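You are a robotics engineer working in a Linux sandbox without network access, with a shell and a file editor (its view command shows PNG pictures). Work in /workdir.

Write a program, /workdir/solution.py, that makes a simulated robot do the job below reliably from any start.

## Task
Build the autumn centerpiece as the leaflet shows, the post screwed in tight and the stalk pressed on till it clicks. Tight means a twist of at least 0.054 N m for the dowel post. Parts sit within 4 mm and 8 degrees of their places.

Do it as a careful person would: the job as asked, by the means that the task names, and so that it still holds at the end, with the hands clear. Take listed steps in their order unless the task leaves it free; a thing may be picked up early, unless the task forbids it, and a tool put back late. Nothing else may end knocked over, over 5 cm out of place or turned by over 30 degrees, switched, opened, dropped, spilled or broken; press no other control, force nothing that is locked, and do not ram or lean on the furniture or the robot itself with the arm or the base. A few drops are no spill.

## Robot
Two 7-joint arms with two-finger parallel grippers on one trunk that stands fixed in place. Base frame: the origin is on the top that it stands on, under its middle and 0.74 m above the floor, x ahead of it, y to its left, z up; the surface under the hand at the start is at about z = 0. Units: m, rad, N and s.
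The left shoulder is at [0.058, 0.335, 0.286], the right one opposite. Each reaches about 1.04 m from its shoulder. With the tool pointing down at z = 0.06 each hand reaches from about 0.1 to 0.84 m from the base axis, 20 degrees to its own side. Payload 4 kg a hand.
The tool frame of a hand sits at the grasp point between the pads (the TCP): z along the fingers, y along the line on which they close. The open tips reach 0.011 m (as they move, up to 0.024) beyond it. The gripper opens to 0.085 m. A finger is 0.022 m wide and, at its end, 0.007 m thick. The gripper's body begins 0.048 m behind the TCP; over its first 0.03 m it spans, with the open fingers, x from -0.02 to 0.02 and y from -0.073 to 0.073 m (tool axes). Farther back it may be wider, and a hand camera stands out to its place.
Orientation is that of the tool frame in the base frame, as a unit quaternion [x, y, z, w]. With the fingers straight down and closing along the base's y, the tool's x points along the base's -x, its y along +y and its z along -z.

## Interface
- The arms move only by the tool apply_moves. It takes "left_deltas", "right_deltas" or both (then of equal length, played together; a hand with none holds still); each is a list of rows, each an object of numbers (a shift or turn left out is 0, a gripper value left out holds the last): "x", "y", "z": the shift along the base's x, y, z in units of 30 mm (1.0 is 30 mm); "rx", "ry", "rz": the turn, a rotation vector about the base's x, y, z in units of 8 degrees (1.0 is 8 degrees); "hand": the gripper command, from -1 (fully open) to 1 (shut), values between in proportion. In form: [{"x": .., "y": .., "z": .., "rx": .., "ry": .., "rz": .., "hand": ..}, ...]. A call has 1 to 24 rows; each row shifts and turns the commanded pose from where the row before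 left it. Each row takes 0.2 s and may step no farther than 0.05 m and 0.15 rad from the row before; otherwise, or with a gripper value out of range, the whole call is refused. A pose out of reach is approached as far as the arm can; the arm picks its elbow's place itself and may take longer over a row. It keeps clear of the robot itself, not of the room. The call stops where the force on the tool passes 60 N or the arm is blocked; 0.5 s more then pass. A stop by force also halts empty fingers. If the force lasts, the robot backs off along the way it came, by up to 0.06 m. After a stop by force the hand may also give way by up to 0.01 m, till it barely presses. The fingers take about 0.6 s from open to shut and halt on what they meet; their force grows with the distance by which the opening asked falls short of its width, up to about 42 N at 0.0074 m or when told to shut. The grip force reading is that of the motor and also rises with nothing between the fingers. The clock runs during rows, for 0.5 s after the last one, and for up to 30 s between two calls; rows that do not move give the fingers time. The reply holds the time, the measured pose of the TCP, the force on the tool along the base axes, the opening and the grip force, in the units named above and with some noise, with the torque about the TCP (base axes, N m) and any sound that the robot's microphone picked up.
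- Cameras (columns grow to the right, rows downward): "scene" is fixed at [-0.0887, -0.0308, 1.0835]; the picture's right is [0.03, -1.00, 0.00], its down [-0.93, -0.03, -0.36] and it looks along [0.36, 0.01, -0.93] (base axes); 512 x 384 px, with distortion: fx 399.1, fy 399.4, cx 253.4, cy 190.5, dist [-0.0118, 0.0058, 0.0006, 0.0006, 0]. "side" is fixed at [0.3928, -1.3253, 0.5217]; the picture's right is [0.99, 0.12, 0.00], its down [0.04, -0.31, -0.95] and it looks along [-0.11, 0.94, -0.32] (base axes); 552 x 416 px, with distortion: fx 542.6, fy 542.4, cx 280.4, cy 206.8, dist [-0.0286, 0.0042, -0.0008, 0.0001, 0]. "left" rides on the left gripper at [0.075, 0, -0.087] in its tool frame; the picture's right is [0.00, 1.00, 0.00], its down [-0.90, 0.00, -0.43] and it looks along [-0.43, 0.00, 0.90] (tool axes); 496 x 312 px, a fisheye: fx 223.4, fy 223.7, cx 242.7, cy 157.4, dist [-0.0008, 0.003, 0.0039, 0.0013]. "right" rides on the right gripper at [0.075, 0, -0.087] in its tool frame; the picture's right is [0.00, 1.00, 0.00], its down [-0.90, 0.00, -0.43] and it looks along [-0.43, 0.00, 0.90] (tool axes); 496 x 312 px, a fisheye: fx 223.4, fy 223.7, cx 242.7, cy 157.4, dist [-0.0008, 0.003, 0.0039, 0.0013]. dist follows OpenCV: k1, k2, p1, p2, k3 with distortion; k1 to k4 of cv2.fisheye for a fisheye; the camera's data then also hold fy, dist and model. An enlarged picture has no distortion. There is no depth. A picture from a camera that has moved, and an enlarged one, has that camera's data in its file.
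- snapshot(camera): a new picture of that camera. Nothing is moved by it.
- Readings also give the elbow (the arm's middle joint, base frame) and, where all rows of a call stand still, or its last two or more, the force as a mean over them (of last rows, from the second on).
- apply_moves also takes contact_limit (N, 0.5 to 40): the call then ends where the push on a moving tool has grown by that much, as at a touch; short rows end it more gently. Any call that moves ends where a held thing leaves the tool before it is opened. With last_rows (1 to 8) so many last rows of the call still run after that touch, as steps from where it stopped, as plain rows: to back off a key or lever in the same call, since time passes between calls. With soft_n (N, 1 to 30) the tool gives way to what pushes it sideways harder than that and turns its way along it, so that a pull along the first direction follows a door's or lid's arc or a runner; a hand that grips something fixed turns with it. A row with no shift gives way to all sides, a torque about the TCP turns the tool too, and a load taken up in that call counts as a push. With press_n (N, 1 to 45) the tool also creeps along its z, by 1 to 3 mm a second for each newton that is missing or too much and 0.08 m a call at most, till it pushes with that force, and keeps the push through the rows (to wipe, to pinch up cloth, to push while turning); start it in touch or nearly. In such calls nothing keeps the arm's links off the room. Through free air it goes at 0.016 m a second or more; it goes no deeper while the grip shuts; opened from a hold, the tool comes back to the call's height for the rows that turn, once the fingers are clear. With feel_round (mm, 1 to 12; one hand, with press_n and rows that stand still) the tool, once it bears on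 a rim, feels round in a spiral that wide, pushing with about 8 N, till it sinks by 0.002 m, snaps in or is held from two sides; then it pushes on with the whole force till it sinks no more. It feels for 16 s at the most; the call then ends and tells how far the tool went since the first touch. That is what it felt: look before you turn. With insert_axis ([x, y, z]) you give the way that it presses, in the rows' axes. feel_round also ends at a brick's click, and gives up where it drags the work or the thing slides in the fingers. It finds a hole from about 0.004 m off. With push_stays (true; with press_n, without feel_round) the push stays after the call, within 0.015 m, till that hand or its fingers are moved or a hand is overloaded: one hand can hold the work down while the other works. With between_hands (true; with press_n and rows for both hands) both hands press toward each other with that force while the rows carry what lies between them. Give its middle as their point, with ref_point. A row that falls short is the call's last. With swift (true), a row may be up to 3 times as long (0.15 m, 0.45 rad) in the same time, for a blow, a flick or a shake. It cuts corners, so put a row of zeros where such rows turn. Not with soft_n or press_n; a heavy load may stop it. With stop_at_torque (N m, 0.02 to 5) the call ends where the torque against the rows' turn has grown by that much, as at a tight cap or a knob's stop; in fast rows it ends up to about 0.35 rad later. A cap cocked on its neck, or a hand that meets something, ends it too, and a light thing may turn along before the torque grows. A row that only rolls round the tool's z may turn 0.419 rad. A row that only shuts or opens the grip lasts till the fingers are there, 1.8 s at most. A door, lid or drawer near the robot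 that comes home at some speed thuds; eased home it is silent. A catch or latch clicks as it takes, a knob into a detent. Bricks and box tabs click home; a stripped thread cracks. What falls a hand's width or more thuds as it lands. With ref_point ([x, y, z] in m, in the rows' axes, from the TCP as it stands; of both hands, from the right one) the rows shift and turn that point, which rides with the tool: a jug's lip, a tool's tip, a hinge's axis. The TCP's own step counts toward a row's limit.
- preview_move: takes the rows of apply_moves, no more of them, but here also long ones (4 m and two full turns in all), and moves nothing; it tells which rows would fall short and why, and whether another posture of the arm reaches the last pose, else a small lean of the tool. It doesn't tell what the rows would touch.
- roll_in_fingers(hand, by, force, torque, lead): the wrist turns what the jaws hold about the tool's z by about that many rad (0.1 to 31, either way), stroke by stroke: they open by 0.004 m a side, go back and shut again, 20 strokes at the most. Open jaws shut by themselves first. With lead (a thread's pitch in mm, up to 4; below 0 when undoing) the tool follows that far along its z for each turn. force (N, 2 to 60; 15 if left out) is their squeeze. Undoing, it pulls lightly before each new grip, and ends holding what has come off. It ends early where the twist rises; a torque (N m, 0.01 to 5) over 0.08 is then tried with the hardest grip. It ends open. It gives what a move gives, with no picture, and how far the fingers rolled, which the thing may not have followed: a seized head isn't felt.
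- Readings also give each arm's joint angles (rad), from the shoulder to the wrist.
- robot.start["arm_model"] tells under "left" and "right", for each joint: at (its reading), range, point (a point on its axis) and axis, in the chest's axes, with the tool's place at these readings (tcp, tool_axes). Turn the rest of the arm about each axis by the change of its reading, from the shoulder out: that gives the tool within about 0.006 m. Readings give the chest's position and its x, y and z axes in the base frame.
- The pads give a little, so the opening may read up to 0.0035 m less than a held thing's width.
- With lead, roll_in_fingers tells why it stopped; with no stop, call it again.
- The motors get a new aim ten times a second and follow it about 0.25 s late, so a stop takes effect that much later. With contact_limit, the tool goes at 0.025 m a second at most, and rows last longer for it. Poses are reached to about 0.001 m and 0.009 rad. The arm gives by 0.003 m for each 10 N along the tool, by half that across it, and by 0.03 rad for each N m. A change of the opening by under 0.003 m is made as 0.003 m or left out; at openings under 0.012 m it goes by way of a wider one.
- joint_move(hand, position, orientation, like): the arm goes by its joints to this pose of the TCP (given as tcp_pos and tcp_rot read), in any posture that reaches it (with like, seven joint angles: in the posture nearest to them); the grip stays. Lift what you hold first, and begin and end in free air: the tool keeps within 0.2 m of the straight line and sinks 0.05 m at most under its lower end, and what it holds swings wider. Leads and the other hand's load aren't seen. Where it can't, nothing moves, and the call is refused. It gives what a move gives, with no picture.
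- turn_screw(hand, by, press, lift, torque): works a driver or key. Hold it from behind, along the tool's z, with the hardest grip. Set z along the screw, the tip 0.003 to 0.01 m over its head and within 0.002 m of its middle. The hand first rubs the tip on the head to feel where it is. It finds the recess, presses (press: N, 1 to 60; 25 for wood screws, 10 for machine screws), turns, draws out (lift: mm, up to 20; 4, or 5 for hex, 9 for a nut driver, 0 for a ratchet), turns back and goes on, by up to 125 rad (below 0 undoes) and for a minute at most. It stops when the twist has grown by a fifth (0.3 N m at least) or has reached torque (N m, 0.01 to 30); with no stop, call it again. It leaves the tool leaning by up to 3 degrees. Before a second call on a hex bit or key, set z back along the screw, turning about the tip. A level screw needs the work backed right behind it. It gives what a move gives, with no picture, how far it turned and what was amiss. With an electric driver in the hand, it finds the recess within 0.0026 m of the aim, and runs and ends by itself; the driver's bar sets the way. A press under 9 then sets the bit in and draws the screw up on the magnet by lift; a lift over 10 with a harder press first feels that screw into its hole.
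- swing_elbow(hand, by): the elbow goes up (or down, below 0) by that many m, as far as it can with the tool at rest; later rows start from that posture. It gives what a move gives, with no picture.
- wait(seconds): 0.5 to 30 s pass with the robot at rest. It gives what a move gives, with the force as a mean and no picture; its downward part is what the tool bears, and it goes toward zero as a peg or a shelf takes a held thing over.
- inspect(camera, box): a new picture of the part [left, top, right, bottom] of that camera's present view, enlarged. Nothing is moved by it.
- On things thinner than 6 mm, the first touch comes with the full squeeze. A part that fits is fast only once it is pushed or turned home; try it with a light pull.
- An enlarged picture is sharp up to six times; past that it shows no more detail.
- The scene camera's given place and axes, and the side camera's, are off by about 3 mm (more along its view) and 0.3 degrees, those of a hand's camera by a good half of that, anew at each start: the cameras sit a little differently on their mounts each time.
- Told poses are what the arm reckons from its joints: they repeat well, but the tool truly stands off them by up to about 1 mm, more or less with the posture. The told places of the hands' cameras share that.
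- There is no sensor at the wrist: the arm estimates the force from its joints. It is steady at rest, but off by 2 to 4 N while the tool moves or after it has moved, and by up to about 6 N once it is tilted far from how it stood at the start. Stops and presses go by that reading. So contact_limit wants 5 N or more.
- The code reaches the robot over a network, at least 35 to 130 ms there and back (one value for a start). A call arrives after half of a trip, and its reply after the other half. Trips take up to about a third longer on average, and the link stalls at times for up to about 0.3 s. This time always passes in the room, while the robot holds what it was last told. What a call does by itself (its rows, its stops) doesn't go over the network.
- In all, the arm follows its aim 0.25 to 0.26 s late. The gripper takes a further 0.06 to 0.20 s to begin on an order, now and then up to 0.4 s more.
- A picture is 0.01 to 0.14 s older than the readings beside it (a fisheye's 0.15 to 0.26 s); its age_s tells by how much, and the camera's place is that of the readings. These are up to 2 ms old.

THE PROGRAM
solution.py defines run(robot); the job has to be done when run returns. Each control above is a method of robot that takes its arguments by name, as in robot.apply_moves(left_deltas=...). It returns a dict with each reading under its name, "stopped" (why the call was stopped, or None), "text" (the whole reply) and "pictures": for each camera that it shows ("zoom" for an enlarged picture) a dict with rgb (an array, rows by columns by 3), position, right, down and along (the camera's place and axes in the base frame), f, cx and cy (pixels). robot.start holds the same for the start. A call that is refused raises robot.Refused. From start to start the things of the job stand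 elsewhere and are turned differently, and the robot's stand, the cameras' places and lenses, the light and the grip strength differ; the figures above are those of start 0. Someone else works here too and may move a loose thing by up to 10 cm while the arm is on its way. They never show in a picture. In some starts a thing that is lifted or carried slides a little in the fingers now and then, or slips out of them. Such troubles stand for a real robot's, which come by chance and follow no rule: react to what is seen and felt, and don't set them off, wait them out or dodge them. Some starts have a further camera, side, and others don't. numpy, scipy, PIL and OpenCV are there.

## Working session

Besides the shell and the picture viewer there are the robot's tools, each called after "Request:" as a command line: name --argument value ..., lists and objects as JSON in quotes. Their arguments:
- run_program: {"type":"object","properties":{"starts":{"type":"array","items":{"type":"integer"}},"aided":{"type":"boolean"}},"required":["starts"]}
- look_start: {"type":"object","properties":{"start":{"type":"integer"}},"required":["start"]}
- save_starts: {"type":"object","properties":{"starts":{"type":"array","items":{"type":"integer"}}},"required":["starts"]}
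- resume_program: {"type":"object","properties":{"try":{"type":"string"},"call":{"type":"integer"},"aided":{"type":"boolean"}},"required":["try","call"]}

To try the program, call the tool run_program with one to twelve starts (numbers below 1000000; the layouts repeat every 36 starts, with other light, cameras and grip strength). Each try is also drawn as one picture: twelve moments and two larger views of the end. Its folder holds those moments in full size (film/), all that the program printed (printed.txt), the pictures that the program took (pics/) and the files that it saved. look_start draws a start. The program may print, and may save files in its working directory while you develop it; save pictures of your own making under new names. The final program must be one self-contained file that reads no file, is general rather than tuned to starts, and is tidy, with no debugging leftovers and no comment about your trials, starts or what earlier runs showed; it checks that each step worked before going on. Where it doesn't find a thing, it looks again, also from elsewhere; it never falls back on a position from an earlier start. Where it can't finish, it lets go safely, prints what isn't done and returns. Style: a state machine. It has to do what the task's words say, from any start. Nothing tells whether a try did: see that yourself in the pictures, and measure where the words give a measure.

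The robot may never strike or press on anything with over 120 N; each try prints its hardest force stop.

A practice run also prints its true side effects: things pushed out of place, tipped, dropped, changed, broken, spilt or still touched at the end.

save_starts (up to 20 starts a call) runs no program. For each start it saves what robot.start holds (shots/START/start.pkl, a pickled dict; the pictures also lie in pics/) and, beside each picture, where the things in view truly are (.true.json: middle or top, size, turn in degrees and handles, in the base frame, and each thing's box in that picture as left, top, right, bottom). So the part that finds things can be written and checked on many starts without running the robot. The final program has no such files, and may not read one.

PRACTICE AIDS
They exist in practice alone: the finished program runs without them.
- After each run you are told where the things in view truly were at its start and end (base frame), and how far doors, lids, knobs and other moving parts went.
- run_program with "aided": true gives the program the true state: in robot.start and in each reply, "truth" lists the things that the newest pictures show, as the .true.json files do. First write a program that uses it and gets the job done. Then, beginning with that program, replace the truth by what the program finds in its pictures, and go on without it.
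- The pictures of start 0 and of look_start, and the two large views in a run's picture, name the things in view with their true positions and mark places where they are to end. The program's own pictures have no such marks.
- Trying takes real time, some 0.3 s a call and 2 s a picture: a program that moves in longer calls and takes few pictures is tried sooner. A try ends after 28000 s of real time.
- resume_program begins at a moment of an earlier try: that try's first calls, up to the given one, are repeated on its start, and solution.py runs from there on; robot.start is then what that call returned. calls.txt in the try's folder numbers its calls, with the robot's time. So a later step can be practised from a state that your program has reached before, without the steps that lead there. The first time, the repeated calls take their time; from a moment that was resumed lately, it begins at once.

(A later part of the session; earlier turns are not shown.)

```bash
cd /workdir; cat src/c_vision.py
```

```text
# ---------------------------------------------------------------- pictures

def behind_fingers(eye, points, opening):
    """Whether the gripper is in the line of sight to these points. All in the tool frame."""
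    y, z = opening / 2, fingertip(opening)
    way = np.where(abs(points - eye) < 1e-9, 1e-9, points - eye)
    boxes = [((-0.02, -0.075, -0.2), (0.02, 0.075, z - 0.062))]
    for side in (1, -1):
        boxes += [((-0.0115, side * (y + 0.0004), z - 0.04), (0.0115, side * (y + 0.013), z + 0.0005)),
                  ((-0.02, side * (y + 0.003), z - 0.065), (0.02, side * (y + 0.03), z - 0.036))]
    hidden = np.zeros(way.shape[:-1], bool)
    for corner, opposite in boxes:
        first, second = (corner - eye) / way, (opposite - eye) / way
        enter, leave = np.minimum(first, second).max(-1), np.maximum(first, second).min(-1)
        hidden |= (enter < leave) & (enter < 1) & (leave > 0)
    return hidden


class Picture:
    """An enlarged, undistorted picture of a hand's camera."""

    def __init__(self, data, camera, tool, opening, focus, load=None, cast=0.0):
        self.camera, self.tool, self.opening, self.focus, self.load = camera, tool, opening, focus, load
        self.f, self.centre = data['f'], np.array([data['cx'], data['cy']])
        self.size = np.array(data['rgb'].shape[1::-1])
        red, green, blue = cv2.split(np.log(cv2.GaussianBlur(data['rgb'].astype(np.float32), (0, 0), 0.8) + 8))
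        self.tones = np.dstack([2.2 * (red - green), 1.5 * (blue - green), green])
        self.cast, self.shares = cast, None

    def recast(self, cast):
        self.cast, self.shares = cast, None

    def project(self, points):
        local = self.camera.into(points)
        return self.f * local[..., :2] / np.maximum(local[..., 2:], 0.01) + self.centre

    def rays(self, pixels):
        flat = (np.asarray(pixels) - self.centre) / self.f
        return unit(np.concatenate([flat, np.ones_like(flat[..., :1])], -1) @ self.camera.axes.T)

    def at_height(self, pixels, z):
        rays = self.rays(pixels)
        return self.camera.p + rays * (z - self.camera.p[2]) / np.minimum(rays[..., 2:], -0.02)

    def scale(self, points):
        """Pixels to the metre there."""
        return self.f / np.maximum(self.camera.into(points)[..., 2], 0.01)

    def shows(self, points, border=0):
        pixels = self.project(points)
        within = ((pixels > border) & (pixels < self.size - 1 - border)).all(-1)
        return within & ~behind_fingers(self.tool.into(self.camera.p), self.tool.into(points), self.opening)

    def looks(self):
        """At half size: warmth, tint, lightness and roughness, less the camera's cast."""
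        redness, blueness, green = cv2.split(self.tones / np.float32([2.2, 1.5, 1]))
        light = green + redness / 2
        zoom = 1000 / self.scale(self.focus)
        coarse = cv2.resize(cv2.GaussianBlur(light, (0, 0), 0.4 / zoom), None, fx=zoom, fy=zoom)
        rough = cv2.GaussianBlur(np.sqrt(np.maximum(cv2.cornerMinEigenVal(coarse, 7), 0)), (0, 0), 1.0)
        maps = 0.55 * redness - 0.83 * blueness, 0.83 * redness + 0.55 * blueness, light, np.log(rough + 0.01)
        return np.dstack([cv2.resize(one, self.size // 2, interpolation=cv2.INTER_AREA) for one in maps]) - self.cast

    def colour(self, names):
        """For each pixel, the chance that it has one of these colours."""
        if self.shares is None:
            self.shares = colour_shares(self.looks().astype(np.float32))
            self.shares['glare'] = cv2.resize(np.clip((self.tones[..., 2] - 5.53) / 0.03, 0, 1), self.size // 2)
        return cv2.resize(np.minimum(sum(self.shares[name] for name in names), 1), self.size)


def sample(image, pixels):
    pixels = np.asarray(pixels, np.float32)
    return cv2.remap(image, pixels[..., 0], pixels[..., 1], cv2.INTER_LINEAR, borderMode=cv2.BORDER_REPLICATE)


def colour_at(points, colours, pictures):
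    """The chance that the points have one of the colours; not a number where no picture shows them."""
    points = points.reshape(-1, *points.shape[-2:])
    seen = np.array([picture.shows(points) for picture in pictures])
    values = np.array([sample(picture.colour(colours), picture.project(points)) for picture in pictures])
    return (values * seen).sum(0) / np.where(seen.any(0), seen.sum(0), np.nan)


# ---------------------------------------------------------------- the edges that a thing should show

@dataclass
class Edges:
    points: np.ndarray
    along: np.ndarray       # direction of the edge
    outward: np.ndarray     # away from the thing's own colour
    slack: np.ndarray       # how far the real edge may stray
    outer: np.ndarray       # whether it borders on the background
    dark: np.ndarray        # whether it runs round a dark hole

    def only(self, keep):
        return Edges(*(values[keep] for values in vars(self).values()))


def make_edges(points, along, outward, slack, outer, dark=False):
    return Edges(points, np.broadcast_to(along, points.shape), np.broadcast_to(outward, points.shape),
                 *(np.broadcast_to(value, len(points)) for value in (slack, outer, dark)))


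def joined(pieces):
    return Edges(*(np.concatenate(values) for values in zip(*(vars(piece).values() for piece in pieces))))


def circle(centre, radius, spacing, slack, outer, dark=False):
    out = heading(np.linspace(0, 2 * np.pi, max(10, int(2 * np.pi * radius / spacing)), endpoint=False))
    return make_edges(centre + radius * out, np.cross(UP, out), out, slack, outer, dark)


def rim_edges(kind, eye, spacing):
    """The rims of the holes in the face that is turned to the eye."""
    pieces = []
    for x, y, z, radius in kind.rims:
        face, sign = (kind.height, 1) if z > kind.height / 2 else (0.0, -1)
        if sign * (eye[2] - face) > 0.15 * np.linalg.norm(eye - [x, y, face]):
            rim = circle([x, y, z], radius, min(spacing, 0.0012), 0.0002, False, radius < 0.007 < kind.height)
            crossing = rim.points + (eye - rim.points) * ((face - z) / (eye[2] - z))
            pieces.append(rim.only(np.linalg.norm(crossing[:, :2] - [x, y], axis=1) < radius + abs(face - z) + 1e-6))
    return pieces


def flat_edges(kind, eye, spacing):
    corners = np.vstack([kind.outline, kind.outline[:1]])
    run = np.r_[0, np.cumsum(np.linalg.norm(np.diff(corners, axis=0), axis=1))]
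    stops = np.arange(spacing / 2, run[-1], spacing)

    def walk(by):
        return np.stack([np.interp(by % run[-1], run, corners[:, i]) for i in (0, 1)] + [0 * by], -1)
    foot, along = walk(stops), unit(walk(stops + 0.001) - walk(stops - 0.001))
    outward = np.cross(along, UP)
    side_seen = ((eye - foot) * outward).sum(1) > 0
    near, far = (foot + kind.height * UP, foot) if eye[2] > kind.height / 2 else (foot, foot + kind.height * UP)
    return [make_edges(near, along, outward, kind.profile[0, 2], ~side_seen),
            make_edges(far, along, outward, kind.profile[0, 2], True).only(side_seen)]


def turned_edges(kind, eye, spacing):
    """Where the surface of a turned part bends away from the eye, as far as the part doesn't hide it."""
    z, r, slack = kind.profile.T
    dz, dr = np.diff(np.r_[0, z, z[-1]]), np.diff(np.r_[0, r, 0])
    faces = unit(np.c_[dz, -dr])                        # their normals: away from the axis, along it
    reach, azimuth = max(np.hypot(eye[0], eye[1]), 1e-6), np.arctan2(eye[1], eye[0])
    pieces = []
    for i in range(len(z)):
        step = min(spacing, kind.peg / 20) if z[i] <= kind.peg > 0 else spacing
        if faces[i, 0] * faces[i + 1, 1] > faces[i, 1] * faces[i + 1, 0]:
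            ring = circle([0, 0, z[i]], r[i], step, slack[i], True)
            normals = [ring.outward * face[0] + UP * face[1] for face in faces[i:i + 2]]
            seen = [((eye - ring.points) * normal).sum(1) > 0 for normal in normals]
            sight = unit(eye - ring.points)
            normal = normals[0] + normals[1]
            ring.outward = normal - sight * (normal * sight).sum(1, keepdims=True)
            ring.outer = seen[0] != seen[1]
            crease = faces[i] @ faces[i + 1] < 0.8 and r[i] > 0.0035 and slack[i] < 0.0003
            pieces.append(ring.only(ring.outer | (seen[0] & crease)))
        if i and faces[i, 0] > 0.05:
            cosine = (r[i] - faces[i, 1] / faces[i, 0] * (eye[2] - z[i])) / reach
            count = int(round(np.hypot(dz[i], dr[i]) * reach / np.linalg.norm(eye - z[i] * UP) / step))
            share = ((np.arange(count) + 0.5) / max(count, 1))[:, None]
            for side in (1, -1) if abs(cosine) < 1 else ():
                out = heading(np.array(azimuth + side * np.arccos(cosine)))
                flank = dr[i] * out + dz[i] * UP
                pieces.append(make_edges(r[i - 1] * out + z[i - 1] * UP + share * flank, unit(flank),
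                                         faces[i, 0] * out + faces[i, 1] * UP, max(slack[i - 1], slack[i]), True))
    edges = joined(pieces)
    steps = np.geomspace(0.0008, 2 * kind.size, 28)
    line = edges.points[:, None] + np.r_[steps, -steps][:, None] * unit(eye - edges.points)[:, None]
    inside = np.hypot(line[..., 0], line[..., 1]) < kind.radius_at(line[..., 2]) - 0.0002
    on_peg = (edges.points[:, 2] <= kind.peg) & (kind.peg > 0)
    edges.outer = edges.outer & ~inside[:, len(steps):].any(1) & ~on_peg
    return [edges.only(~inside[:, :len(steps)].any(1) & (edges.outer | (edges.slack < 0.0005)))]


def edges_of(kind, pose, picture, blockers=()):
    eye = pose.into(picture.camera.p)
    spacing = max(3 / picture.scale(pose.p), min(kind.size, 0.05) / 22)
    edges = joined((flat_edges if kind.flat else turned_edges)(kind, eye, spacing) + rim_edges(kind, eye, spacing))
    edges.points, edges.along, edges.outward = pose.out(edges.points), *([edges.along, edges.outward] @ pose.axes.T)
    edges = edges.only(picture.shows(edges.points, 3))
    for blocker in [*blockers, picture.load] if picture.load and picture.load.kind is not kind else blockers:
        edges = edges.only(~blocker.covers(picture.camera.p, edges.points))
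    return edges


# ---------------------------------------------------------------- fitting poses to pictures

CHANCE_REWARD = 0.35    # what a line earns on a busy picture by luck


def freedom(shift=(0, 0, 0), turn=(0, 0, 0), axes=np.eye(3)):
    """The motions that a fit may make: columns of (shift, turn) along the given axes, as large as they are likely."""
    sizes = np.r_[np.multiply(shift, MM), np.multiply(turn, DEG)]
    return (np.kron(np.eye(2), axes) * sizes)[:, sizes > 0]


def moved(pose, pivot, motion):
    turn = spin(motion[3:])
    return Pose(pivot + motion[:3] + turn @ (pose.p - pivot), turn @ pose.axes)


class Probes:
    """Short lines across the expected edges, with what the picture shows along each of them."""

    def __init__(self, picture, edges, colours, pivot, motions, doubt):
        pixels = picture.project(edges.points)

        def flow(shift):
            return (picture.project(edges.points + 1e-4 * shift) - pixels) / 1e-4
        along = unit(flow(edges.along))
        across = along[:, ::-1] * [1, -1]
        across *= np.where((flow(edges.outward) * across).sum(1) < 0, -1, 1)[:, None]
        self.scale, self.outer, self.count = picture.scale(edges.points), edges.outer, len(pixels)
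        self.slack = np.hypot(edges.slack * self.scale, 0.8)
        gains = [(flow(motion[:3] + np.cross(motion[3:], edges.points - pivot)) * across).sum(1)
                 for motion in motions.T]
        self.gains = np.stack(gains + [0.6 * edges.slack * self.scale * edges.outer], -1)   # the last: its size
        if self.count == 0:
            return
        self.half = int(min(90, (3 * np.linalg.norm(self.gains @ doubt, axis=1) + 3 * self.slack).max() + 8))
        lines = pixels[:, None] + np.arange(-self.half, self.half + 1)[:, None] * across[:, None]
        tones = sum(sample(picture.tones, lines + side * along[:, None]) for side in (-1.5, 0, 1.5)) / 3
        step = np.linalg.norm(ndimage.correlate1d(tones, [-0.5, -0.5, 0, 0.5, 0.5], axis=1, mode='nearest'), axis=2)
        crest = (step / (ndimage.maximum_filter1d(step, 7, axis=1) + 1e-6)) ** 8
        crest /= np.maximum(ndimage.uniform_filter1d(crest, 5, axis=1) * 5, 1)
        self.edge = crest * step ** 2 / (step ** 2 + 0.1 ** 2)
        self.contrast = np.tanh(-2 * self.fall(tones[..., 2])) * edges.dark[:, None]
        if colours:
            self.contrast += self.fall(sample(picture.colour(colours), lines)) * edges.outer[:, None]
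        self.edge *= np.where((edges.outer & bool(colours) | edges.dark)[:, None], 0.75 + 0.25 * self.contrast, 1)

    def fall(self, values):
        """By how much the values along each line are higher just inside than just outside."""
        span = int(max(3, 0.0025 * np.median(self.scale)))
        total = np.pad(np.cumsum(values, 1), ((0, 0), (span, span)), mode='edge')
        fall = (2 * total[:, span:-span] - total[:, :-2 * span] - total[:, 2 * span:]) / span
        fall[:, :span] = fall[:, -span:] = 0
        return fall

    def table(self, blur):
        """The reward for each line at each offset, for edges that may be off by this many pixels."""
        width = np.hypot(self.slack, blur)[:, None]
        length = self.edge.shape[1]
        spread = np.exp(-2 * (np.pi * width * np.fft.rfftfreq(length + 40)) ** 2)
        near = np.fft.irfft(np.fft.rfft(self.edge, length + 40) * spread, length + 40)[:, :length] * width * 2.5
        return np.tanh(1.3 * near) + 0.6 * np.maximum(self.contrast, -0.3)

    def rewards(self, table, trials):
        """(trial, line): the reward after each trial motion."""
        offsets = np.clip(trials @ self.gains.T + self.half, 0, 2 * self.half - 1e-3)
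        first = offsets.astype(int)
        share, first = offsets - first, first + np.arange(self.count) * table.shape[1]
        return table.take(first) * (1 - share) + table.take(first + 1) * share


@dataclass
class Fit:
    pose: Pose
    support: float      # how well the pictures show the expected edges, about 0 to 1
    weakest: float      # the same for the picture that shows them worst
    fill: float = 0.0   # the share of it that has the expected colour

    @property
    def score(self):
        return self.support + 0.6 * self.fill


def fit(edges_for, colours, pose, pivot, motions, pictures, effort=1.0):
    """The pose near the given one whose edges the pictures show best, by a narrowing random search."""
    random = np.random.default_rng(0)
    count, trials = motions.shape[1] + 1, int(400 * effort)
    state, doubt = np.zeros(count), np.eye(count)
    for narrowest in (0.25, 0.06, 0.0) if effort >= 1 else (0.2, 0.0):
        now, base = moved(pose, pivot, motions @ state[:-1]), np.r_[state[:-1], 0]
        probes = [Probes(picture, edges_for(now, picture), colours, pivot + motions[:3] @ state[:-1], motions, doubt)
                  for picture in pictures]
        probes = [probe for probe in probes if probe.count >= 8]
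        if not probes:
            return Fit(pose, 0.0, 0.0)
        for round_number in range(5):
            tried = state + random.standard_normal((trials, count)) @ doubt.T
            tried[0] = state
            worth = -0.5 * (tried ** 2).sum(1)
            for probe in probes:
                table = probe.table(0.35 * np.linalg.norm(probe.gains @ doubt, axis=1))
                worth += probe.rewards(table, tried - base).sum(1) * min(0.5, 70 / probe.count)
            best = tried[np.argsort(-worth)[:trials // 12]]
            if narrowest == 0 and round_number == 4:
                best = best[:8]
            state = best[:len(best) // 2].mean(0)
            scatter = (best - state).T @ (best - state) / len(best)
            doubt = np.linalg.cholesky(0.8 * scatter + 0.2 * doubt @ doubt.T * 0.5 + 1e-8 * np.eye(count))
        doubt = np.linalg.cholesky(doubt @ doubt.T + narrowest ** 2 * np.eye(count))
    gains = np.array([(probe.rewards(probe.table(0.0), (state - base)[None]) - CHANCE_REWARD).sum() for probe in probes])
    lines = np.array([max(probe.outer.sum(), 0.6 * probe.count) for probe in probes])
    return Fit(moved(pose, pivot, motions @ state[:-1]), CHANCE_REWARD + gains.sum() / lines.sum(),
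               CHANCE_REWARD + (gains / lines).min())


def fit_part(kind, pose, motions, pictures, pivot=None, blockers=(), effort=1.0):
    pivot = pose.out(kind.bulk) if pivot is None else pivot
    found = fit(lambda now, picture: edges_of(kind, now, picture, blockers), kind.colours, pose, pivot, motions,
                pictures, effort)
    found.fill = fill_of(Part(kind, found.pose), pictures)
    return found


def fill_of(part, pictures):
    """The share of a part's body that has its colour in the pictures."""
    if not part.kind.colours:
        return 0.5
    chances = colour_at(part.pose.out(part.kind.body), part.kind.colours, pictures)
    return float(np.nansum(chances) / max(np.isfinite(chances).sum(), chances.size / 2))
```

```bash
cd /workdir; cat src/d1_room.py
```

```text
# ---------------------------------------------------------------- room for the hand

def fingertip(width):
    """How far the fingertips reach beyond the TCP at an opening."""
    return (24.3 - 57.15 * (1 - np.cos(np.arcsin((width / MM / 2 - 5) / 57.15)))) * MM


def bar(start, end, radius):
    """Balls (x, y, z, radius) along a line."""
    count = int(np.linalg.norm(np.subtract(end, start)) / max(radius, 7)) + 2
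    return np.c_[np.linspace(start, end, count), np.full(count, radius)]


@lru_cache(64)
def hand_balls(width, tips_only=False):
    """The gripper with its camera and wrist as balls in the tool frame."""
    y, z = width / MM / 2, fingertip(width) / MM
    knuckle = (55 + 0.18 * y, -63 - 0.56 * y)
    half = [bar((-11, y, z), (11, y, z), 0), bar((-11, y + 7, z), (11, y + 7, z), 0)]
    if tips_only:
        return np.vstack(half + [tip * [1, -1, 1, 1] for tip in half]) * MM
    for x in (-11, 0, 11):
        half += [bar((x, y, z), (x, y, z - 38), 0), bar((x, y + 12.5, z - 6), (x, y + 12.5, z - 40), 0),
                 bar((x * 0.64, y + 7, z - 43), (x * 0.64, y + 25, z - 50), 7),
                 bar((x * 0.64, y + 25, z - 50), (x * 0.64, *knuckle), 7),
                 bar((x * 1.23, y + 7, z - 43), (x * 1.23, 12.7, -77), 6)]
    half += [bar((0, *knuckle), (0, 30, -90), 12)]
    across = [(0, -60, 8, 12), (0, -78, 22, 20), (-10, -98, 14, 20), (10, -98, 14, 20),   # palm
              (-48, -88, 12, 5), (-37, -88, 12, 5), (-48, -101, 12, 5), (-48, -114, 12, 5),
              (68, -95, 18, 4), (77, -91, 18, 4), (85, -88, 18, 4), (90, -96, 18, 4),     # camera
              (94, -104, 18, 4), (72, -106, 18, 6), (60, -113, 12, 4), (49, -118, 12, 4), (40, -124, 12, 4),
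              (47, -152, 36, 10), (67, -152, 36, 10)]
    half += [bar((x, 0, z), (x, reach, z), radius) for x, z, reach, radius in across]
    rim = [(32 * np.cos(a), 32 * np.sin(a), -108, 6) for a in np.linspace(0, np.pi, 13)]
    half = np.vstack(half + [rim])
    wrist = bar((0, 0, -140), (0, 0, -310), 42)
    return np.vstack([half, half[half[:, 1] > 0] * [1, -1, 1, 1], wrist]) * MM


def part_balls(part):
    """A part as balls, in the frame that its pose is given in."""
    kind = part.kind
    if kind.flat:
        reach = kind.radius - kind.width / 4
        local = [(x, y, kind.height / 2, 0.006) for x in np.linspace(-reach, reach, 5)
                 for y in (-kind.width / 2, kind.width / 2)]
    else:
        heights = np.linspace(0, kind.height, 8)
        local = [(0, 0, z, kind.radius_at(z)) for z in heights]
    local = np.array(local)
    return np.c_[part.pose.out(local[:, :3]), local[:, 3]]


def prism(middle, top, radius=0.0, half=(0.0, 0.0), yaw=0.0):
    """An upright obstacle: a rectangle grown by a radius, solid from its top down."""
    return [middle[0], middle[1], yaw, half[0], half[1], radius, top]


def part_prisms(part):
    kind, pose = part.kind, part.pose
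    lean = np.hypot(*pose.axis[:2])
    if kind.flat:
        along = pose.axes[:, 0]
        return [prism(pose.p, part.middle[2] + kind.height / 2 + lean * kind.radius, kind.width / 2,
                      (kind.radius - kind.width / 2, 0), np.arctan2(along[1], along[0]))]
    if lean < 0.1:
        z, r, _ = kind.profile.T
        z = z if pose.axis[2] > 0 else kind.height - z
        foot = part.middle[2] - kind.height / 2
        return [prism(part.middle, foot + z[r >= share * kind.radius].max() + gap, share * kind.radius)
                for share, gap in ((1.0, 0.004), (0.7, 0.002), (0.3, 0.0))]
    edges = np.linspace(0, kind.height, 5)
    prisms = []
    for low, high in zip(edges, edges[1:]):
        radius = kind.radius_at(np.linspace(low, high, 9)).max()
        middle, flat = pose.out([0, 0, (low + high) / 2]), radius * abs(pose.axis[2])
        top = middle[2] + radius * lean + (high - low) / 2 * abs(pose.axis[2])
        prisms.append(prism(middle, top, flat, ((high - low) / 2 * lean, radius - flat),
                            np.arctan2(pose.axis[1], pose.axis[0])))
    return prisms


def placed_balls(balls, places, axes):
    """Balls of the tool frame at many poses: (pose, ball, 3) and their radii."""
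    return places[:, None] + np.einsum('nij,kj->nki', axes, balls[:, :3]), balls[:, 3]


def beside(points, obstacle):
    """Level distance of points from a prism's side."""
    x, y, yaw, half_x, half_y, radius, _ = obstacle
    dx, dy = points[..., 0] - x, points[..., 1] - y
    along = abs(dx * np.cos(yaw) + dy * np.sin(yaw)) - half_x
    across = abs(dy * np.cos(yaw) - dx * np.sin(yaw)) - half_y
    inside = np.minimum(np.maximum(along, across), 0)
    return np.hypot(np.maximum(along, 0), np.maximum(across, 0)) + inside - radius


def clearances(points, radii, prisms):
    """(pose, prism): the gap between the balls of each pose and each prism."""
    gaps = np.full((len(points), len(prisms)), 0.05)
    lowest = (points[..., 2] - radii).min(0)
    for i, obstacle in enumerate(prisms):
        low = lowest < obstacle[-1] + 0.03
        if low.any():
            side, above = beside(points[:, low], obstacle), points[:, low, 2] - obstacle[-1]
            gap = np.hypot(np.maximum(side, 0), np.maximum(above, 0)) + np.minimum(np.maximum(side, above), 0)
            gaps[:, i] = np.minimum((gap - radii[low]).min(1), 0.05)
    return gaps


# What the trays carry, from their middles.
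TRAY_BLOCKS = {
    'left': [(95, 0, POST_BLOCK), (95, 72, CANDLE_BLOCK), (-3, 72, PEG_BLOCK), (-95, 72, PEG_BLOCK), (-5, -39, RISER)],
    'right': [(95, -50, CANDLE_BLOCK), (92, 45, PEG_BLOCK), (-98, 0, PEG_BLOCK), (-98, -75, PEG_BLOCK), (-3, 59, RISER)]}
LEAFLET_SLOPE = 1.8
SHEET = Pose([0, 0, 0], spin([0, -np.arctan(LEAFLET_SLOPE), 0]) @ spin(-np.pi / 2 * UP)) @ Pose([0, LEAFLET.width / 2, 0])


@dataclass
class Room:
    """What the hands have to keep clear of."""
    trays: dict = field(default_factory=dict)     # side: pose of its middle
    plank: Pose = None
    leaflet: Pose = None                          # of the middle of its front edge
    loose: list = field(default_factory=list)
    built: list = field(default_factory=list)
    mirages: list = field(default_factory=list)   # sightings that a closer look did not bear out

    @property
    def shelf_y(self):
        """Of the edge of the shelf on the left wall."""
        return self.trays['left'].p[1] + 0.31

    def parking(self, arm):
        """Where an idle hand waits: out on its own side, high above the table."""
        return Pose([0.33, self.trays[arm.side].p[1] + 0.15 * arm.sign, 0.27], tool_axes(arm.sign * 90 * DEG))

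    def boards(self):
        return [Part(TRAY, tray) for tray in self.trays.values()] + [Part(PLANK, self.plank)] * (self.plank is not None)

    def blocks(self):
        return [Part(kind, tray @ Pose([x * MM, y * MM, TRAY.height]))
                for side, tray in self.trays.items() for x, y, kind in TRAY_BLOCKS[side]]

    def furniture(self):
        prisms = [prism((0, 0), 0, 5.0), prism((0, 0), 0.09, 0.055), prism((0.04, 0), 0.11, 0, (0.04, 0.033)),
                  prism((0.059, 0.335), 0.28, 0.05), prism((0.059, -0.335), 0.28, 0.05)]
        for part in self.boards() + self.blocks():
            half = part.kind.outline.max(0)
            corner = half[1] - part.kind.outline[0, 1]
            top = part.pose.p[2] + part.kind.height
            prisms.append(prism(part.pose.p, top, corner, half - corner, yaw_of(part.pose.axes)))
        if 'left' in self.trays:
            x, y, _ = self.trays['left'].p
            prisms.append(prism((x + 0.095, y + 0.27), 0.115, 0.02, (0.165, 0.105)))      # basket
            prisms.append(prism((x + 0.48, 0), 1.0, 0, (0.1, 2.0)))                        # wall
        if self.leaflet is not None:
            steps = np.array([0, 4, 9, 17, 27, 40, 55, 73, 93, 116, 145]) * MM
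            prisms += [prism(self.leaflet.out([0.1 + front, 0, 0]), 0.003 + LEAFLET_SLOPE * back, 0,
                             (0.1, LEAFLET.radius + 0.002), yaw_of(self.leaflet.axes))
                       for front, back in zip(steps, steps[1:])]
        return prisms

    def obstacles(self, without=None):
        prisms = self.furniture()
        for part in self.loose + self.built:
            if part is not without:
                prisms += part_prisms(part)
        return np.array(prisms)

    def floor(self, points):
        """The height of the table, tray, riser or plank at one point or many."""
        heights = [part.kind.height * (abs(part.pose.into(points)[..., :2]) < part.kind.outline.max(0)).all(-1)
                   for part in self.boards()]
        heights += [riser.p[2] * (np.linalg.norm((points - riser.p)[..., :2], axis=-1) < 0.015)
                    for riser in self.risers()]
        return np.max(heights, axis=0)

    def gap_under(self, part):
        """How far a part floats over the floor, or sinks into it. The boards' edges aren't known exactly."""
        points = part.pose.out(part.kind.skin)
        floors = np.array([self.floor(points + nudge) for nudge in 0.004 * heading(np.arange(4) * np.pi / 2)])
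        return max((points[:, 2] - floors.max(0)).min(), (floors.min(0) - points[:, 2]).max(), 0.0)

    def risers(self):
        """The poses in which a leaf lies on a tray's riser."""
        return [block.pose @ Pose(RISER.height * UP, spin(np.pi / 2 * UP))
                for block in self.blocks() if block.kind is RISER]

    def sockets(self, kind):
        """The poses in which a long part stands in a tray's block, or the post loose in the plank."""
        block_kind = {POST: POST_BLOCK, CANDLE: CANDLE_BLOCK}.get(kind)
        poses = [block.pose for block in self.blocks() if block.kind is block_kind]
        return poses + [self.plank @ Pose(np.r_[HOLES['post'][:2], 24] * MM)] * (kind is POST)

    def hidden(self, eye, point):
        """Whether tall furniture stands between the eye and a point, or over it."""
        line = np.linspace(point, eye, 40)
        return any(((beside(line, obstacle) < 0) & (line[:, 2] < obstacle[-1])).any()
                   for obstacle in self.furniture() if obstacle[-1] > PLANK.height + 0.002)

    def blockers(self, kind, point):
        """What may hide a part of a kind at a point; a loose part at the very point is taken for the same thing."""
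        loose = [part for part in self.loose if np.linalg.norm(part.pose.out(part.kind.bulk) - point) > 0.022]
        return [part for part in self.blocks() + [Part(PLANK, self.plank)] + self.built + loose
                if part.kind is not kind and np.linalg.norm(part.middle - point) < part.kind.size + kind.size + 0.06]

    def in_view(self, part, picture):
        """The share of a part that a picture should show."""
        eye, body = picture.camera.p, part.pose.out(part.kind.body)
        shown = picture.shows(body)
        for other in self.blockers(part.kind, part.pose.out(part.kind.bulk)):
            shown &= ~other.covers(eye, body)
        return shown.mean() * (not self.hidden(eye, part.middle))

    def move_plank(self, pose):
        """The plank has shifted, and with it what is built on it."""
        pose = Pose([*pose.p[:2], 0], spin(yaw_of(pose.axes) * UP))
        for part in self.built:
            part.pose = pose @ self.plank.inverse() @ part.pose
        self.plank = pose

    def rise(self, balls, places, axes, margin):
        """For each pose, how far the balls must rise (or may sink, below 0) to pass over everything by a margin."""
        points, radii = placed_balls(balls, places, axes)
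        rise = np.full(len(points), -1.0)
        for obstacle in self.obstacles():
            if obstacle[-1] < 0.27:
                near = beside(points, obstacle) < radii + margin
                rise = np.maximum(rise, np.where(near, obstacle[-1] + margin + radii - points[..., 2], -1).max(1))
        return rise
```

```bash
cd /workdir; cat src/d2_find.py
```

```text
# ---------------------------------------------------------------- finding things

SEEN = 0.85             # the least score of a fit that counts as a sighting
SOCKET_CREDIT = 0.15    # for a long part that stands in its block
TRAY_WOOD = (0.47, -0.01, 5.2)      # its warmth, tint and lightness
GRID = 0.004
TABLE_X, TABLE_Y = np.arange(0.0, 0.6, GRID), np.arange(-0.7, 0.62, GRID)


def pad_edges(hand, opening):
    """The edges of the two finger pads that the hand's camera sees."""
    y, z = opening / MM / 2, fingertip(opening) / MM
    lines = [((11, 1.6, -33), (11, 1.6, -5)), ((11, 6.8, -33), (11, 6.8, -5)), ((-11, 0.15, -35), (-11, 0.15, -5)),
             ((11, 2.5, -1.7), (11, 6, -1.7)), ((11, 2.5, -36.1), (11, 6, -36.1)), ((-7, 0, 0), (7, 0, 0))]
    pieces = []
    for line in lines:
        for side in (1, -1):
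            start, end = hand.out((np.array(line) + [0, y, z]) * [1, side, 1] * MM)
            pieces.append(make_edges(np.linspace(start, end, 12), unit(end - start), hand.axes[:, 0], 0.0001, False))
    return joined(pieces)


def find_board(kind, pictures, yaws, where=True):
    """A rough pose of a plank or tray: where its outline has its colour inside and not outside."""
    xs, ys = np.meshgrid(TABLE_X, TABLE_Y, indexing='ij')
    chance = colour_at(np.dstack([xs, ys, np.full_like(xs, kind.height)]), kind.colours, pictures)
    chance = np.nan_to_num(chance - 0.4).astype(np.float32)
    span = GRID * np.arange(-52, 53)
    offsets = np.dstack(np.meshgrid(span, span, indexing='ij'))
    best = (-np.inf, None)
    for yaw in yaws:
        side = beside(offsets, prism((0, 0), 0, 0, kind.outline.max(0), yaw))
        template = np.where(side < -0.025, 0.3, np.where(side < 0, 1.0, -1.0 * (side < 0.025)))
        match = np.where(where, cv2.filter2D(chance, -1, template, borderType=cv2.BORDER_CONSTANT), -np.inf)
        if match.max() > best[0]:
            best = (match.max(), Pose([xs.flat[match.argmax()], ys.flat[match.argmax()], 0], spin(yaw * UP)))
    return best[1]


def find_tray(side, pictures):
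    rough = find_board(TRAY, pictures, [0.0], TABLE_Y > 0 if side == 'left' else TABLE_Y < 0)
    return fit_part(TRAY, rough, freedom((5, 5, 0), (0, 0, 1.2)), pictures)


def colour_cast(tray, pictures):
    """By how much a tray's wood looks other than it should in the pictures of one camera."""
    spread = np.random.default_rng(0).uniform([-0.13, -0.1, TRAY.height], [0.13, 0.1, TRAY.height], (400, 3))
    points, looks = tray.out(spread), []
    for picture in pictures:
        shown = sample(picture.looks() + picture.cast, picture.project(points)[None] / 2)[0]
        looks += list(shown[picture.shows(points)])
    return np.r_[np.median(looks, 0)[:3] - TRAY_WOOD, 0] * [0.6, 1, 0.7, 0] if looks else 0.0


def find_plank(pictures):
    """Both ways round are tried; the holes tell them apart."""
    rough = find_board(PLANK, pictures, np.arange(0, 180, 4) * DEG)
    rough = fit_part(PLANK, rough, freedom((5, 5, 0), (0, 0, 2)), pictures).pose
    fits = [fit_part(PLANK, rough @ Pose([0, 0, 0], spin(yaw * UP)), freedom((1, 1, 0), (0, 0, 0.3)), pictures)
            for yaw in (0.0, np.pi)]
    return max(fits, key=lambda found: found.support)


def find_leaflet(room, pictures):
    """The leaflet leans back from behind the trays."""
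    x = np.mean([tray.p[0] for tray in room.trays.values()]) + 0.16
    zs, ys = np.meshgrid(np.arange(0.01, 0.16, GRID), TABLE_Y, indexing='ij')
    chance = np.nan_to_num(colour_at(np.dstack([x + zs / LEAFLET_SLOPE, ys, zs]), LEAFLET.colours, pictures) - 0.25)
    y = TABLE_Y[ndimage.uniform_filter1d(chance.sum(0), int(2 * LEAFLET.radius / GRID), mode='constant').argmax()]
    rough = Pose([x, y, 0])
    found = fit_part(LEAFLET, rough @ SHEET, freedom((10, 8, 0), (0, 0, 2)), pictures, rough.p)
    return found.pose @ SHEET.inverse() if found.support > 0.6 else rough


@dataclass
class Spot:
    """A patch of a kind's colour and size in a picture."""
    strength: float
    picture: Picture
    pixel: np.ndarray

    def at(self, room, height):
        """The point that it shows, so high over the table or whatever lies there."""
        floor = room.floor(self.picture.at_height(self.pixel, height + TRAY.height / 2))
        return self.picture.at_height(self.pixel, height + floor)

    def shows(self, part):
        eye = self.picture.camera.p
        return part.covers(eye, self.picture.at_height(self.pixel[None], 0.0))[0]


def patches(kind, picture):
    """A small map that peaks on patches of the kind's colour and size, its scale to the picture, and that size."""
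    zoom = 400 / picture.scale(picture.focus)
    chance = cv2.resize(picture.colour(kind.colours), None, fx=zoom, fy=zoom, interpolation=cv2.INTER_AREA)
    blur = 400 * np.sqrt(kind.body.var(0).sum() / 3) * 1.4
    return cv2.GaussianBlur(chance, (0, 0), blur) - cv2.GaussianBlur(chance, (0, 0), 2 * blur), zoom, blur


def spots(kind, pictures, room):
    """Where the kind may be, the likeliest place first."""
    found = []
    for picture in pictures if kind.colours else ():
        patch, zoom, blur = patches(kind, picture)
        for row, column in np.argwhere((patch > 0.08) & (patch == ndimage.maximum_filter(patch, 7))):
            pixel = (np.array([column, row]) + 0.5) / zoom - 0.5
            inset = min(*pixel, *(picture.size - pixel)) * zoom / (2.5 * blur)
            found.append(Spot(patch[row, column] * min(inset, 1), picture, pixel))
    kept = []
    for spot in sorted(found, key=lambda spot: -spot.strength):
        point = spot.at(room, kind.bulk[2])
        on_table = -0.06 < point[0] < 0.66 and abs(point[1]) < 0.75
        printed = kind.bulk[2] < 0.025 and spot.shows(Part(LEAFLET, room.leaflet @ SHEET))
        if on_table and not printed and spot.picture.shows(point) and not room.hidden(spot.picture.camera.p, point):
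            if all(np.linalg.norm(point - other.at(room, kind.bulk[2])) > 0.025 for other in kept):
                kept.append(spot)
    return kept


def resting_freedom(kind, pose, shift=3.5):
    """The motions that a fit may make from a guess of how a part rests."""
    turn = (2, 2, 12) if kind.flat else (3, 3, 0) if abs(pose.axis[2]) > 0.99 else (16, 10, 0)
    return np.c_[freedom((shift, shift, shift)), freedom(turn=turn, axes=pose.axes)]


def resting_poses(kind, spot, room, raised):
    """The ways in which the kind may rest at a spot; at a known height it may also lean on something."""
    for lean in kind.rests if raised is None or kind.flat else kind.rests + (40 * DEG, 145 * DEG):
        for yaw in range(0, 180, 30) if kind.flat else [0] if np.sin(lean) < 0.1 else range(0, 360, 45):
            axes = spin(yaw * DEG * UP) @ spin([0, lean, 0])
            bulk = spot.at(room, kind.depth_under(lean)) if raised is None else raised
            yield Pose(bulk - axes @ kind.bulk, axes)


def triangulated(kind, spot, pictures):
    """The point on the line of sight to a spot where the other pictures show a like spot."""
    line = spot.picture.at_height(spot.pixel, np.arange(0.0, 0.17, 0.001)[:, None])
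    shown = 0
    for picture in pictures:
        patch, zoom, _ = patches(kind, picture)
        shown += sample(patch, (picture.project(line)[None] + 0.5) * zoom - 0.5)[0] * picture.shows(line)
    return line[shown.argmax()]


def best_views(kind, point, pictures):
    """The pictures that show most of the kind's colour round a point."""
    fills = np.array([fill_of(Part(kind, Pose(point - kind.bulk)), [picture]) for picture in pictures])
    return [pictures[i] for i in np.argsort(-fills)[:3] if fills[i] >= 0.6 * fills.max()]


def likelihood(found):
    """Parts mostly stand quite upright, and seldom on their heads."""
    return found.score + 0.1 * found.pose.axis[2] + 0.04 * (abs(found.pose.axis[2]) > np.cos(1.5 * DEG))


def fit_resting(kind, pose, motions, pictures, room, effort=1.0):
    """A fit that counts for less where nothing would bear the part."""
    found = fit_part(kind, pose, motions, pictures, blockers=room.blockers(kind, pose.out(kind.bulk)), effort=effort)
    found.support -= np.interp(room.gap_under(Part(kind, found.pose)), (0.003, 0.008), (0, 0.15))
    if kind is POST:
        found.fill = 0.45 * fill_of(Part(replace(POST, colours=('pale', 'cream')), found.pose), pictures)
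    return found


def best_fit(kind, guesses, pictures, room, shift=3.5):
    """Tries the guesses roughly, and the best of them well."""
    rough = [fit_resting(kind, pose, resting_freedom(kind, pose, shift), pictures, room, 0.4) for pose in guesses]
    poses = [found.pose for found in sorted(rough, key=likelihood)[-3:]]
    fits = [fit_resting(kind, pose, 0.6 * resting_freedom(kind, pose), pictures, room) for pose in poses]
    for pose in [pose for pose in poses if abs(pose.axis[2]) > 0.97][-1:]:
        axes = leaning(pose.axis * np.sign(pose.axis[2])).T @ pose.axes
        level = Pose(pose.out(kind.bulk) - axes @ kind.bulk, axes)
        fits.append(fit_resting(kind, level, freedom((2, 2, 2), (0.5, 0.5, 4 * kind.flat)), pictures, room))
    return max(fits, key=likelihood)


def fit_at(kind, spot, pictures, room, stereo):
    """The pose that best explains a spot."""
    raised = triangulated(kind, spot, pictures) if stereo else None
    views = pictures if stereo else best_views(kind, spot.at(room, kind.bulk[2]), pictures)
    return best_fit(kind, resting_poses(kind, spot, room, raised), views, room)


def fit_in_socket(kind, socket, pictures, room):
    views = [picture for picture in pictures if picture.shows(socket.out(kind.bulk))]
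    found = fit_part(kind, socket, freedom((2.5, 2.5, 1), (1.2, 1.2, 0)), views, socket.p, room.blockers(kind, socket.p))
    found.support += SOCKET_CREDIT
    return found


def light_bars(picture, room, count):
    """Where a picture shows a light bar of the post's size on the table: the pixels of its ends, likeliest first."""
    grid = 0.002
    xs, ys = np.meshgrid(*(np.arange(-0.3, 0.3, grid) + middle for middle in picture.focus[:2]), indexing='ij')
    points = np.dstack([xs, ys, np.full_like(xs, 0.018)])
    light = cv2.GaussianBlur(picture.tones[..., 2], (0, 0), 0.4 * grid * picture.scale(picture.focus))
    light, shown = sample(light, picture.project(points)), picture.shows(points)
    yaws, span, matches = np.arange(0, 180, 3) * DEG, grid * np.arange(-48, 49), []
    for yaw in yaws:
        along = abs(np.add.outer(span * np.cos(yaw), span * np.sin(yaw)))
        across = np.add.outer(-span * np.sin(yaw), span * np.cos(yaw))
        aside = 0.0055 / grid * np.array([-np.sin(yaw), np.cos(yaw)])
        flanks = [ndimage.shift(light, step * aside, order=1, mode='nearest') for step in (1, -1, 1.4, -1.4)]
        ridge = np.clip(light - np.maximum(np.minimum(*flanks[::2]), np.minimum(*flanks[1::2])), -0.1, 0.25) * shown
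        template = np.maximum(1 - abs(across) / grid, 0) * np.where(along < 0.06, 1, -1.0 * (0.075 < along))
        matches.append(cv2.filter2D(ridge, -1, template.astype(np.float32), borderType=cv2.BORDER_CONSTANT))
    match, bars = np.max(matches, 0), []
    peaks = np.argwhere((match > 4) & (match == ndimage.maximum_filter(match, 21)))
    for row, column in sorted(peaks, key=lambda peak: -match[tuple(peak)]):
        middle, along = points[row, column], heading(yaws[np.argmax([one[row, column] for one in matches])])
        if len(bars) < count and not room.hidden(picture.camera.p, middle):
            bars.append(picture.project(middle + np.outer([-0.064, 0.064], along)))
    return bars


def lying_poses(ends, picture, room):
    """The lowest pose, either way round, in which the post shows with its ends at these pixels."""
    heights = np.arange(POST.radius, 0.08, 0.002)[:, None]
    first, second = (picture.at_height(end, heights) for end in ends)
    lines = np.linspace(first[:, None], second[None], 25)
    clear = (lines[..., 2] - room.floor(lines) > POST.radius - 0.0021).all(0)
    line = lines.reshape(25, -1, 3)[:, np.where(clear, lines[12, ..., 2], np.inf).argmin()]
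    return [Pose(line[12] - way * POST.bulk[2], leaning(way)) for way in unit([line[0] - line[-1], line[-1] - line[0]])]


def sightings(kind, pictures, room, count, stereo=False):
    """Fits for the likeliest places of a kind in the pictures, best first."""
    fits = [fit_in_socket(kind, socket, pictures, room) for socket in room.sockets(kind)
            if any(picture.shows(socket.out(kind.bulk)) for picture in pictures)]
    if kind is POST and all(found.score < SEEN for found in fits):
        fits += [best_fit(POST, [guess], pictures if stereo else [picture], room, 5) for picture in pictures
                 for ends in light_bars(picture, room, count) for guess in lying_poses(ends, picture, room)]
    places = [spot for spot in spots(kind, pictures, room) if not any(spot.shows(part) for part in room.built)]
    fits += [fit_at(kind, spot, pictures, room, stereo) for spot in places[:count]]
    return sorted((found for found in fits if found.score > SEEN), key=lambda found: -found.score)


def fit_held(kind, guess, view, level, upright, turn, effort=1.5):
    """A fit of a part in the fingers, which may have slid by so many millimetres and turned by so many degrees."""
    motions = np.c_[freedom((level, 0.5, upright), axes=spin(yaw_of(view.tool.axes) * UP)),
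                    freedom(turn=(turn, turn, turn * kind.flat), axes=guess.axes)]
    pivot = view.tool.out([0, 0, fingertip(view.opening) - kind.grip_depth])
    return fit_part(kind, guess, motions, [view], pivot, effort=effort)


def find_held(kind, guess, view, anew):
    """The farther a held part seems to have moved, the better it has to show. A new load may lie any way round."""
    fits = [(fit_held(kind, guess.raised(rise), view, *sizes), handicap) for rise, *sizes, handicap in (
        (0, 0.8, 0.8, 1.5, 0), (-0.003, 0.8, 1.5, 1.5, 0.06), (0, 3, 3, 6, 0.1), (0, 8, 8, 15, 0.18))]
    if anew:
        turns = [view.tool.axes @ [aside, about, 0] * DEG for about in range(-150, 210, 30) for aside in (-20, 20)]
        guesses = [moved(guess, guess.out(kind.bulk), np.r_[0, 0, 0, turn]) for turn in turns]
        rough = max((fit_held(kind, pose, view, 4, 4, 12, 0.4) for pose in guesses), key=lambda found: found.score)
        fits.append((fit_held(kind, rough.pose, view, 2, 2, 5), 0.18))
    return max(fits, key=lambda pair: pair[0].score - pair[1])[0]


def overlap(part, other, within=0.022):
    return np.linalg.norm(part.pose.out(part.kind.bulk) - other.pose.out(other.kind.bulk)) < within


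def news(kind, pictures, room, count):
    """The sightings of a kind at places where nothing is known to lie that explains the pictures as well."""
    alike = [other for other in room.loose + room.mirages if other.kind is kind]
    for found in sightings(kind, pictures, room, count):
        part = Part(kind, found.pose)
        if not any(overlap(part, other) for other in room.built + alike):
            rivals = (best_fit(other.kind, [other.pose], pictures, room) for other in room.loose if overlap(part, other))
            if all(rival.score < found.score - 0.1 for rival in rivals):
                yield found.score, part


def take_stock(wanted, pictures, room):
    """Adds the wanted kinds that the pictures show to the room's loose parts, explaining as many places as it can."""
    fits = [pair for kind in dict.fromkeys(wanted) for pair in news(kind, pictures, room, wanted.count(kind) + 2)]
    places = []
    for score, part in sorted(fits, key=lambda pair: -pair[0]):
        place = next((place for place in places if any(overlap(part, other) for _, other in place.values())), None)
        if place is None:
            places.append({part.kind: (score, part)})
        else:
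            place.setdefault(part.kind, (score, part))
    worth = np.reshape([[place[kind][0] - 0.7 if kind in place else 0 for place in places] for kind in wanted],
                       (len(wanted), len(places)))
    for row, column in zip(*linear_sum_assignment(worth, maximize=True)):
        if worth[row, column] > 0:
            part = places[column][wanted[row]][1]
            room.mirages += [other for other in room.loose if overlap(part, other)]
            room.loose = [other for other in room.loose if not overlap(part, other)] + [part]
```

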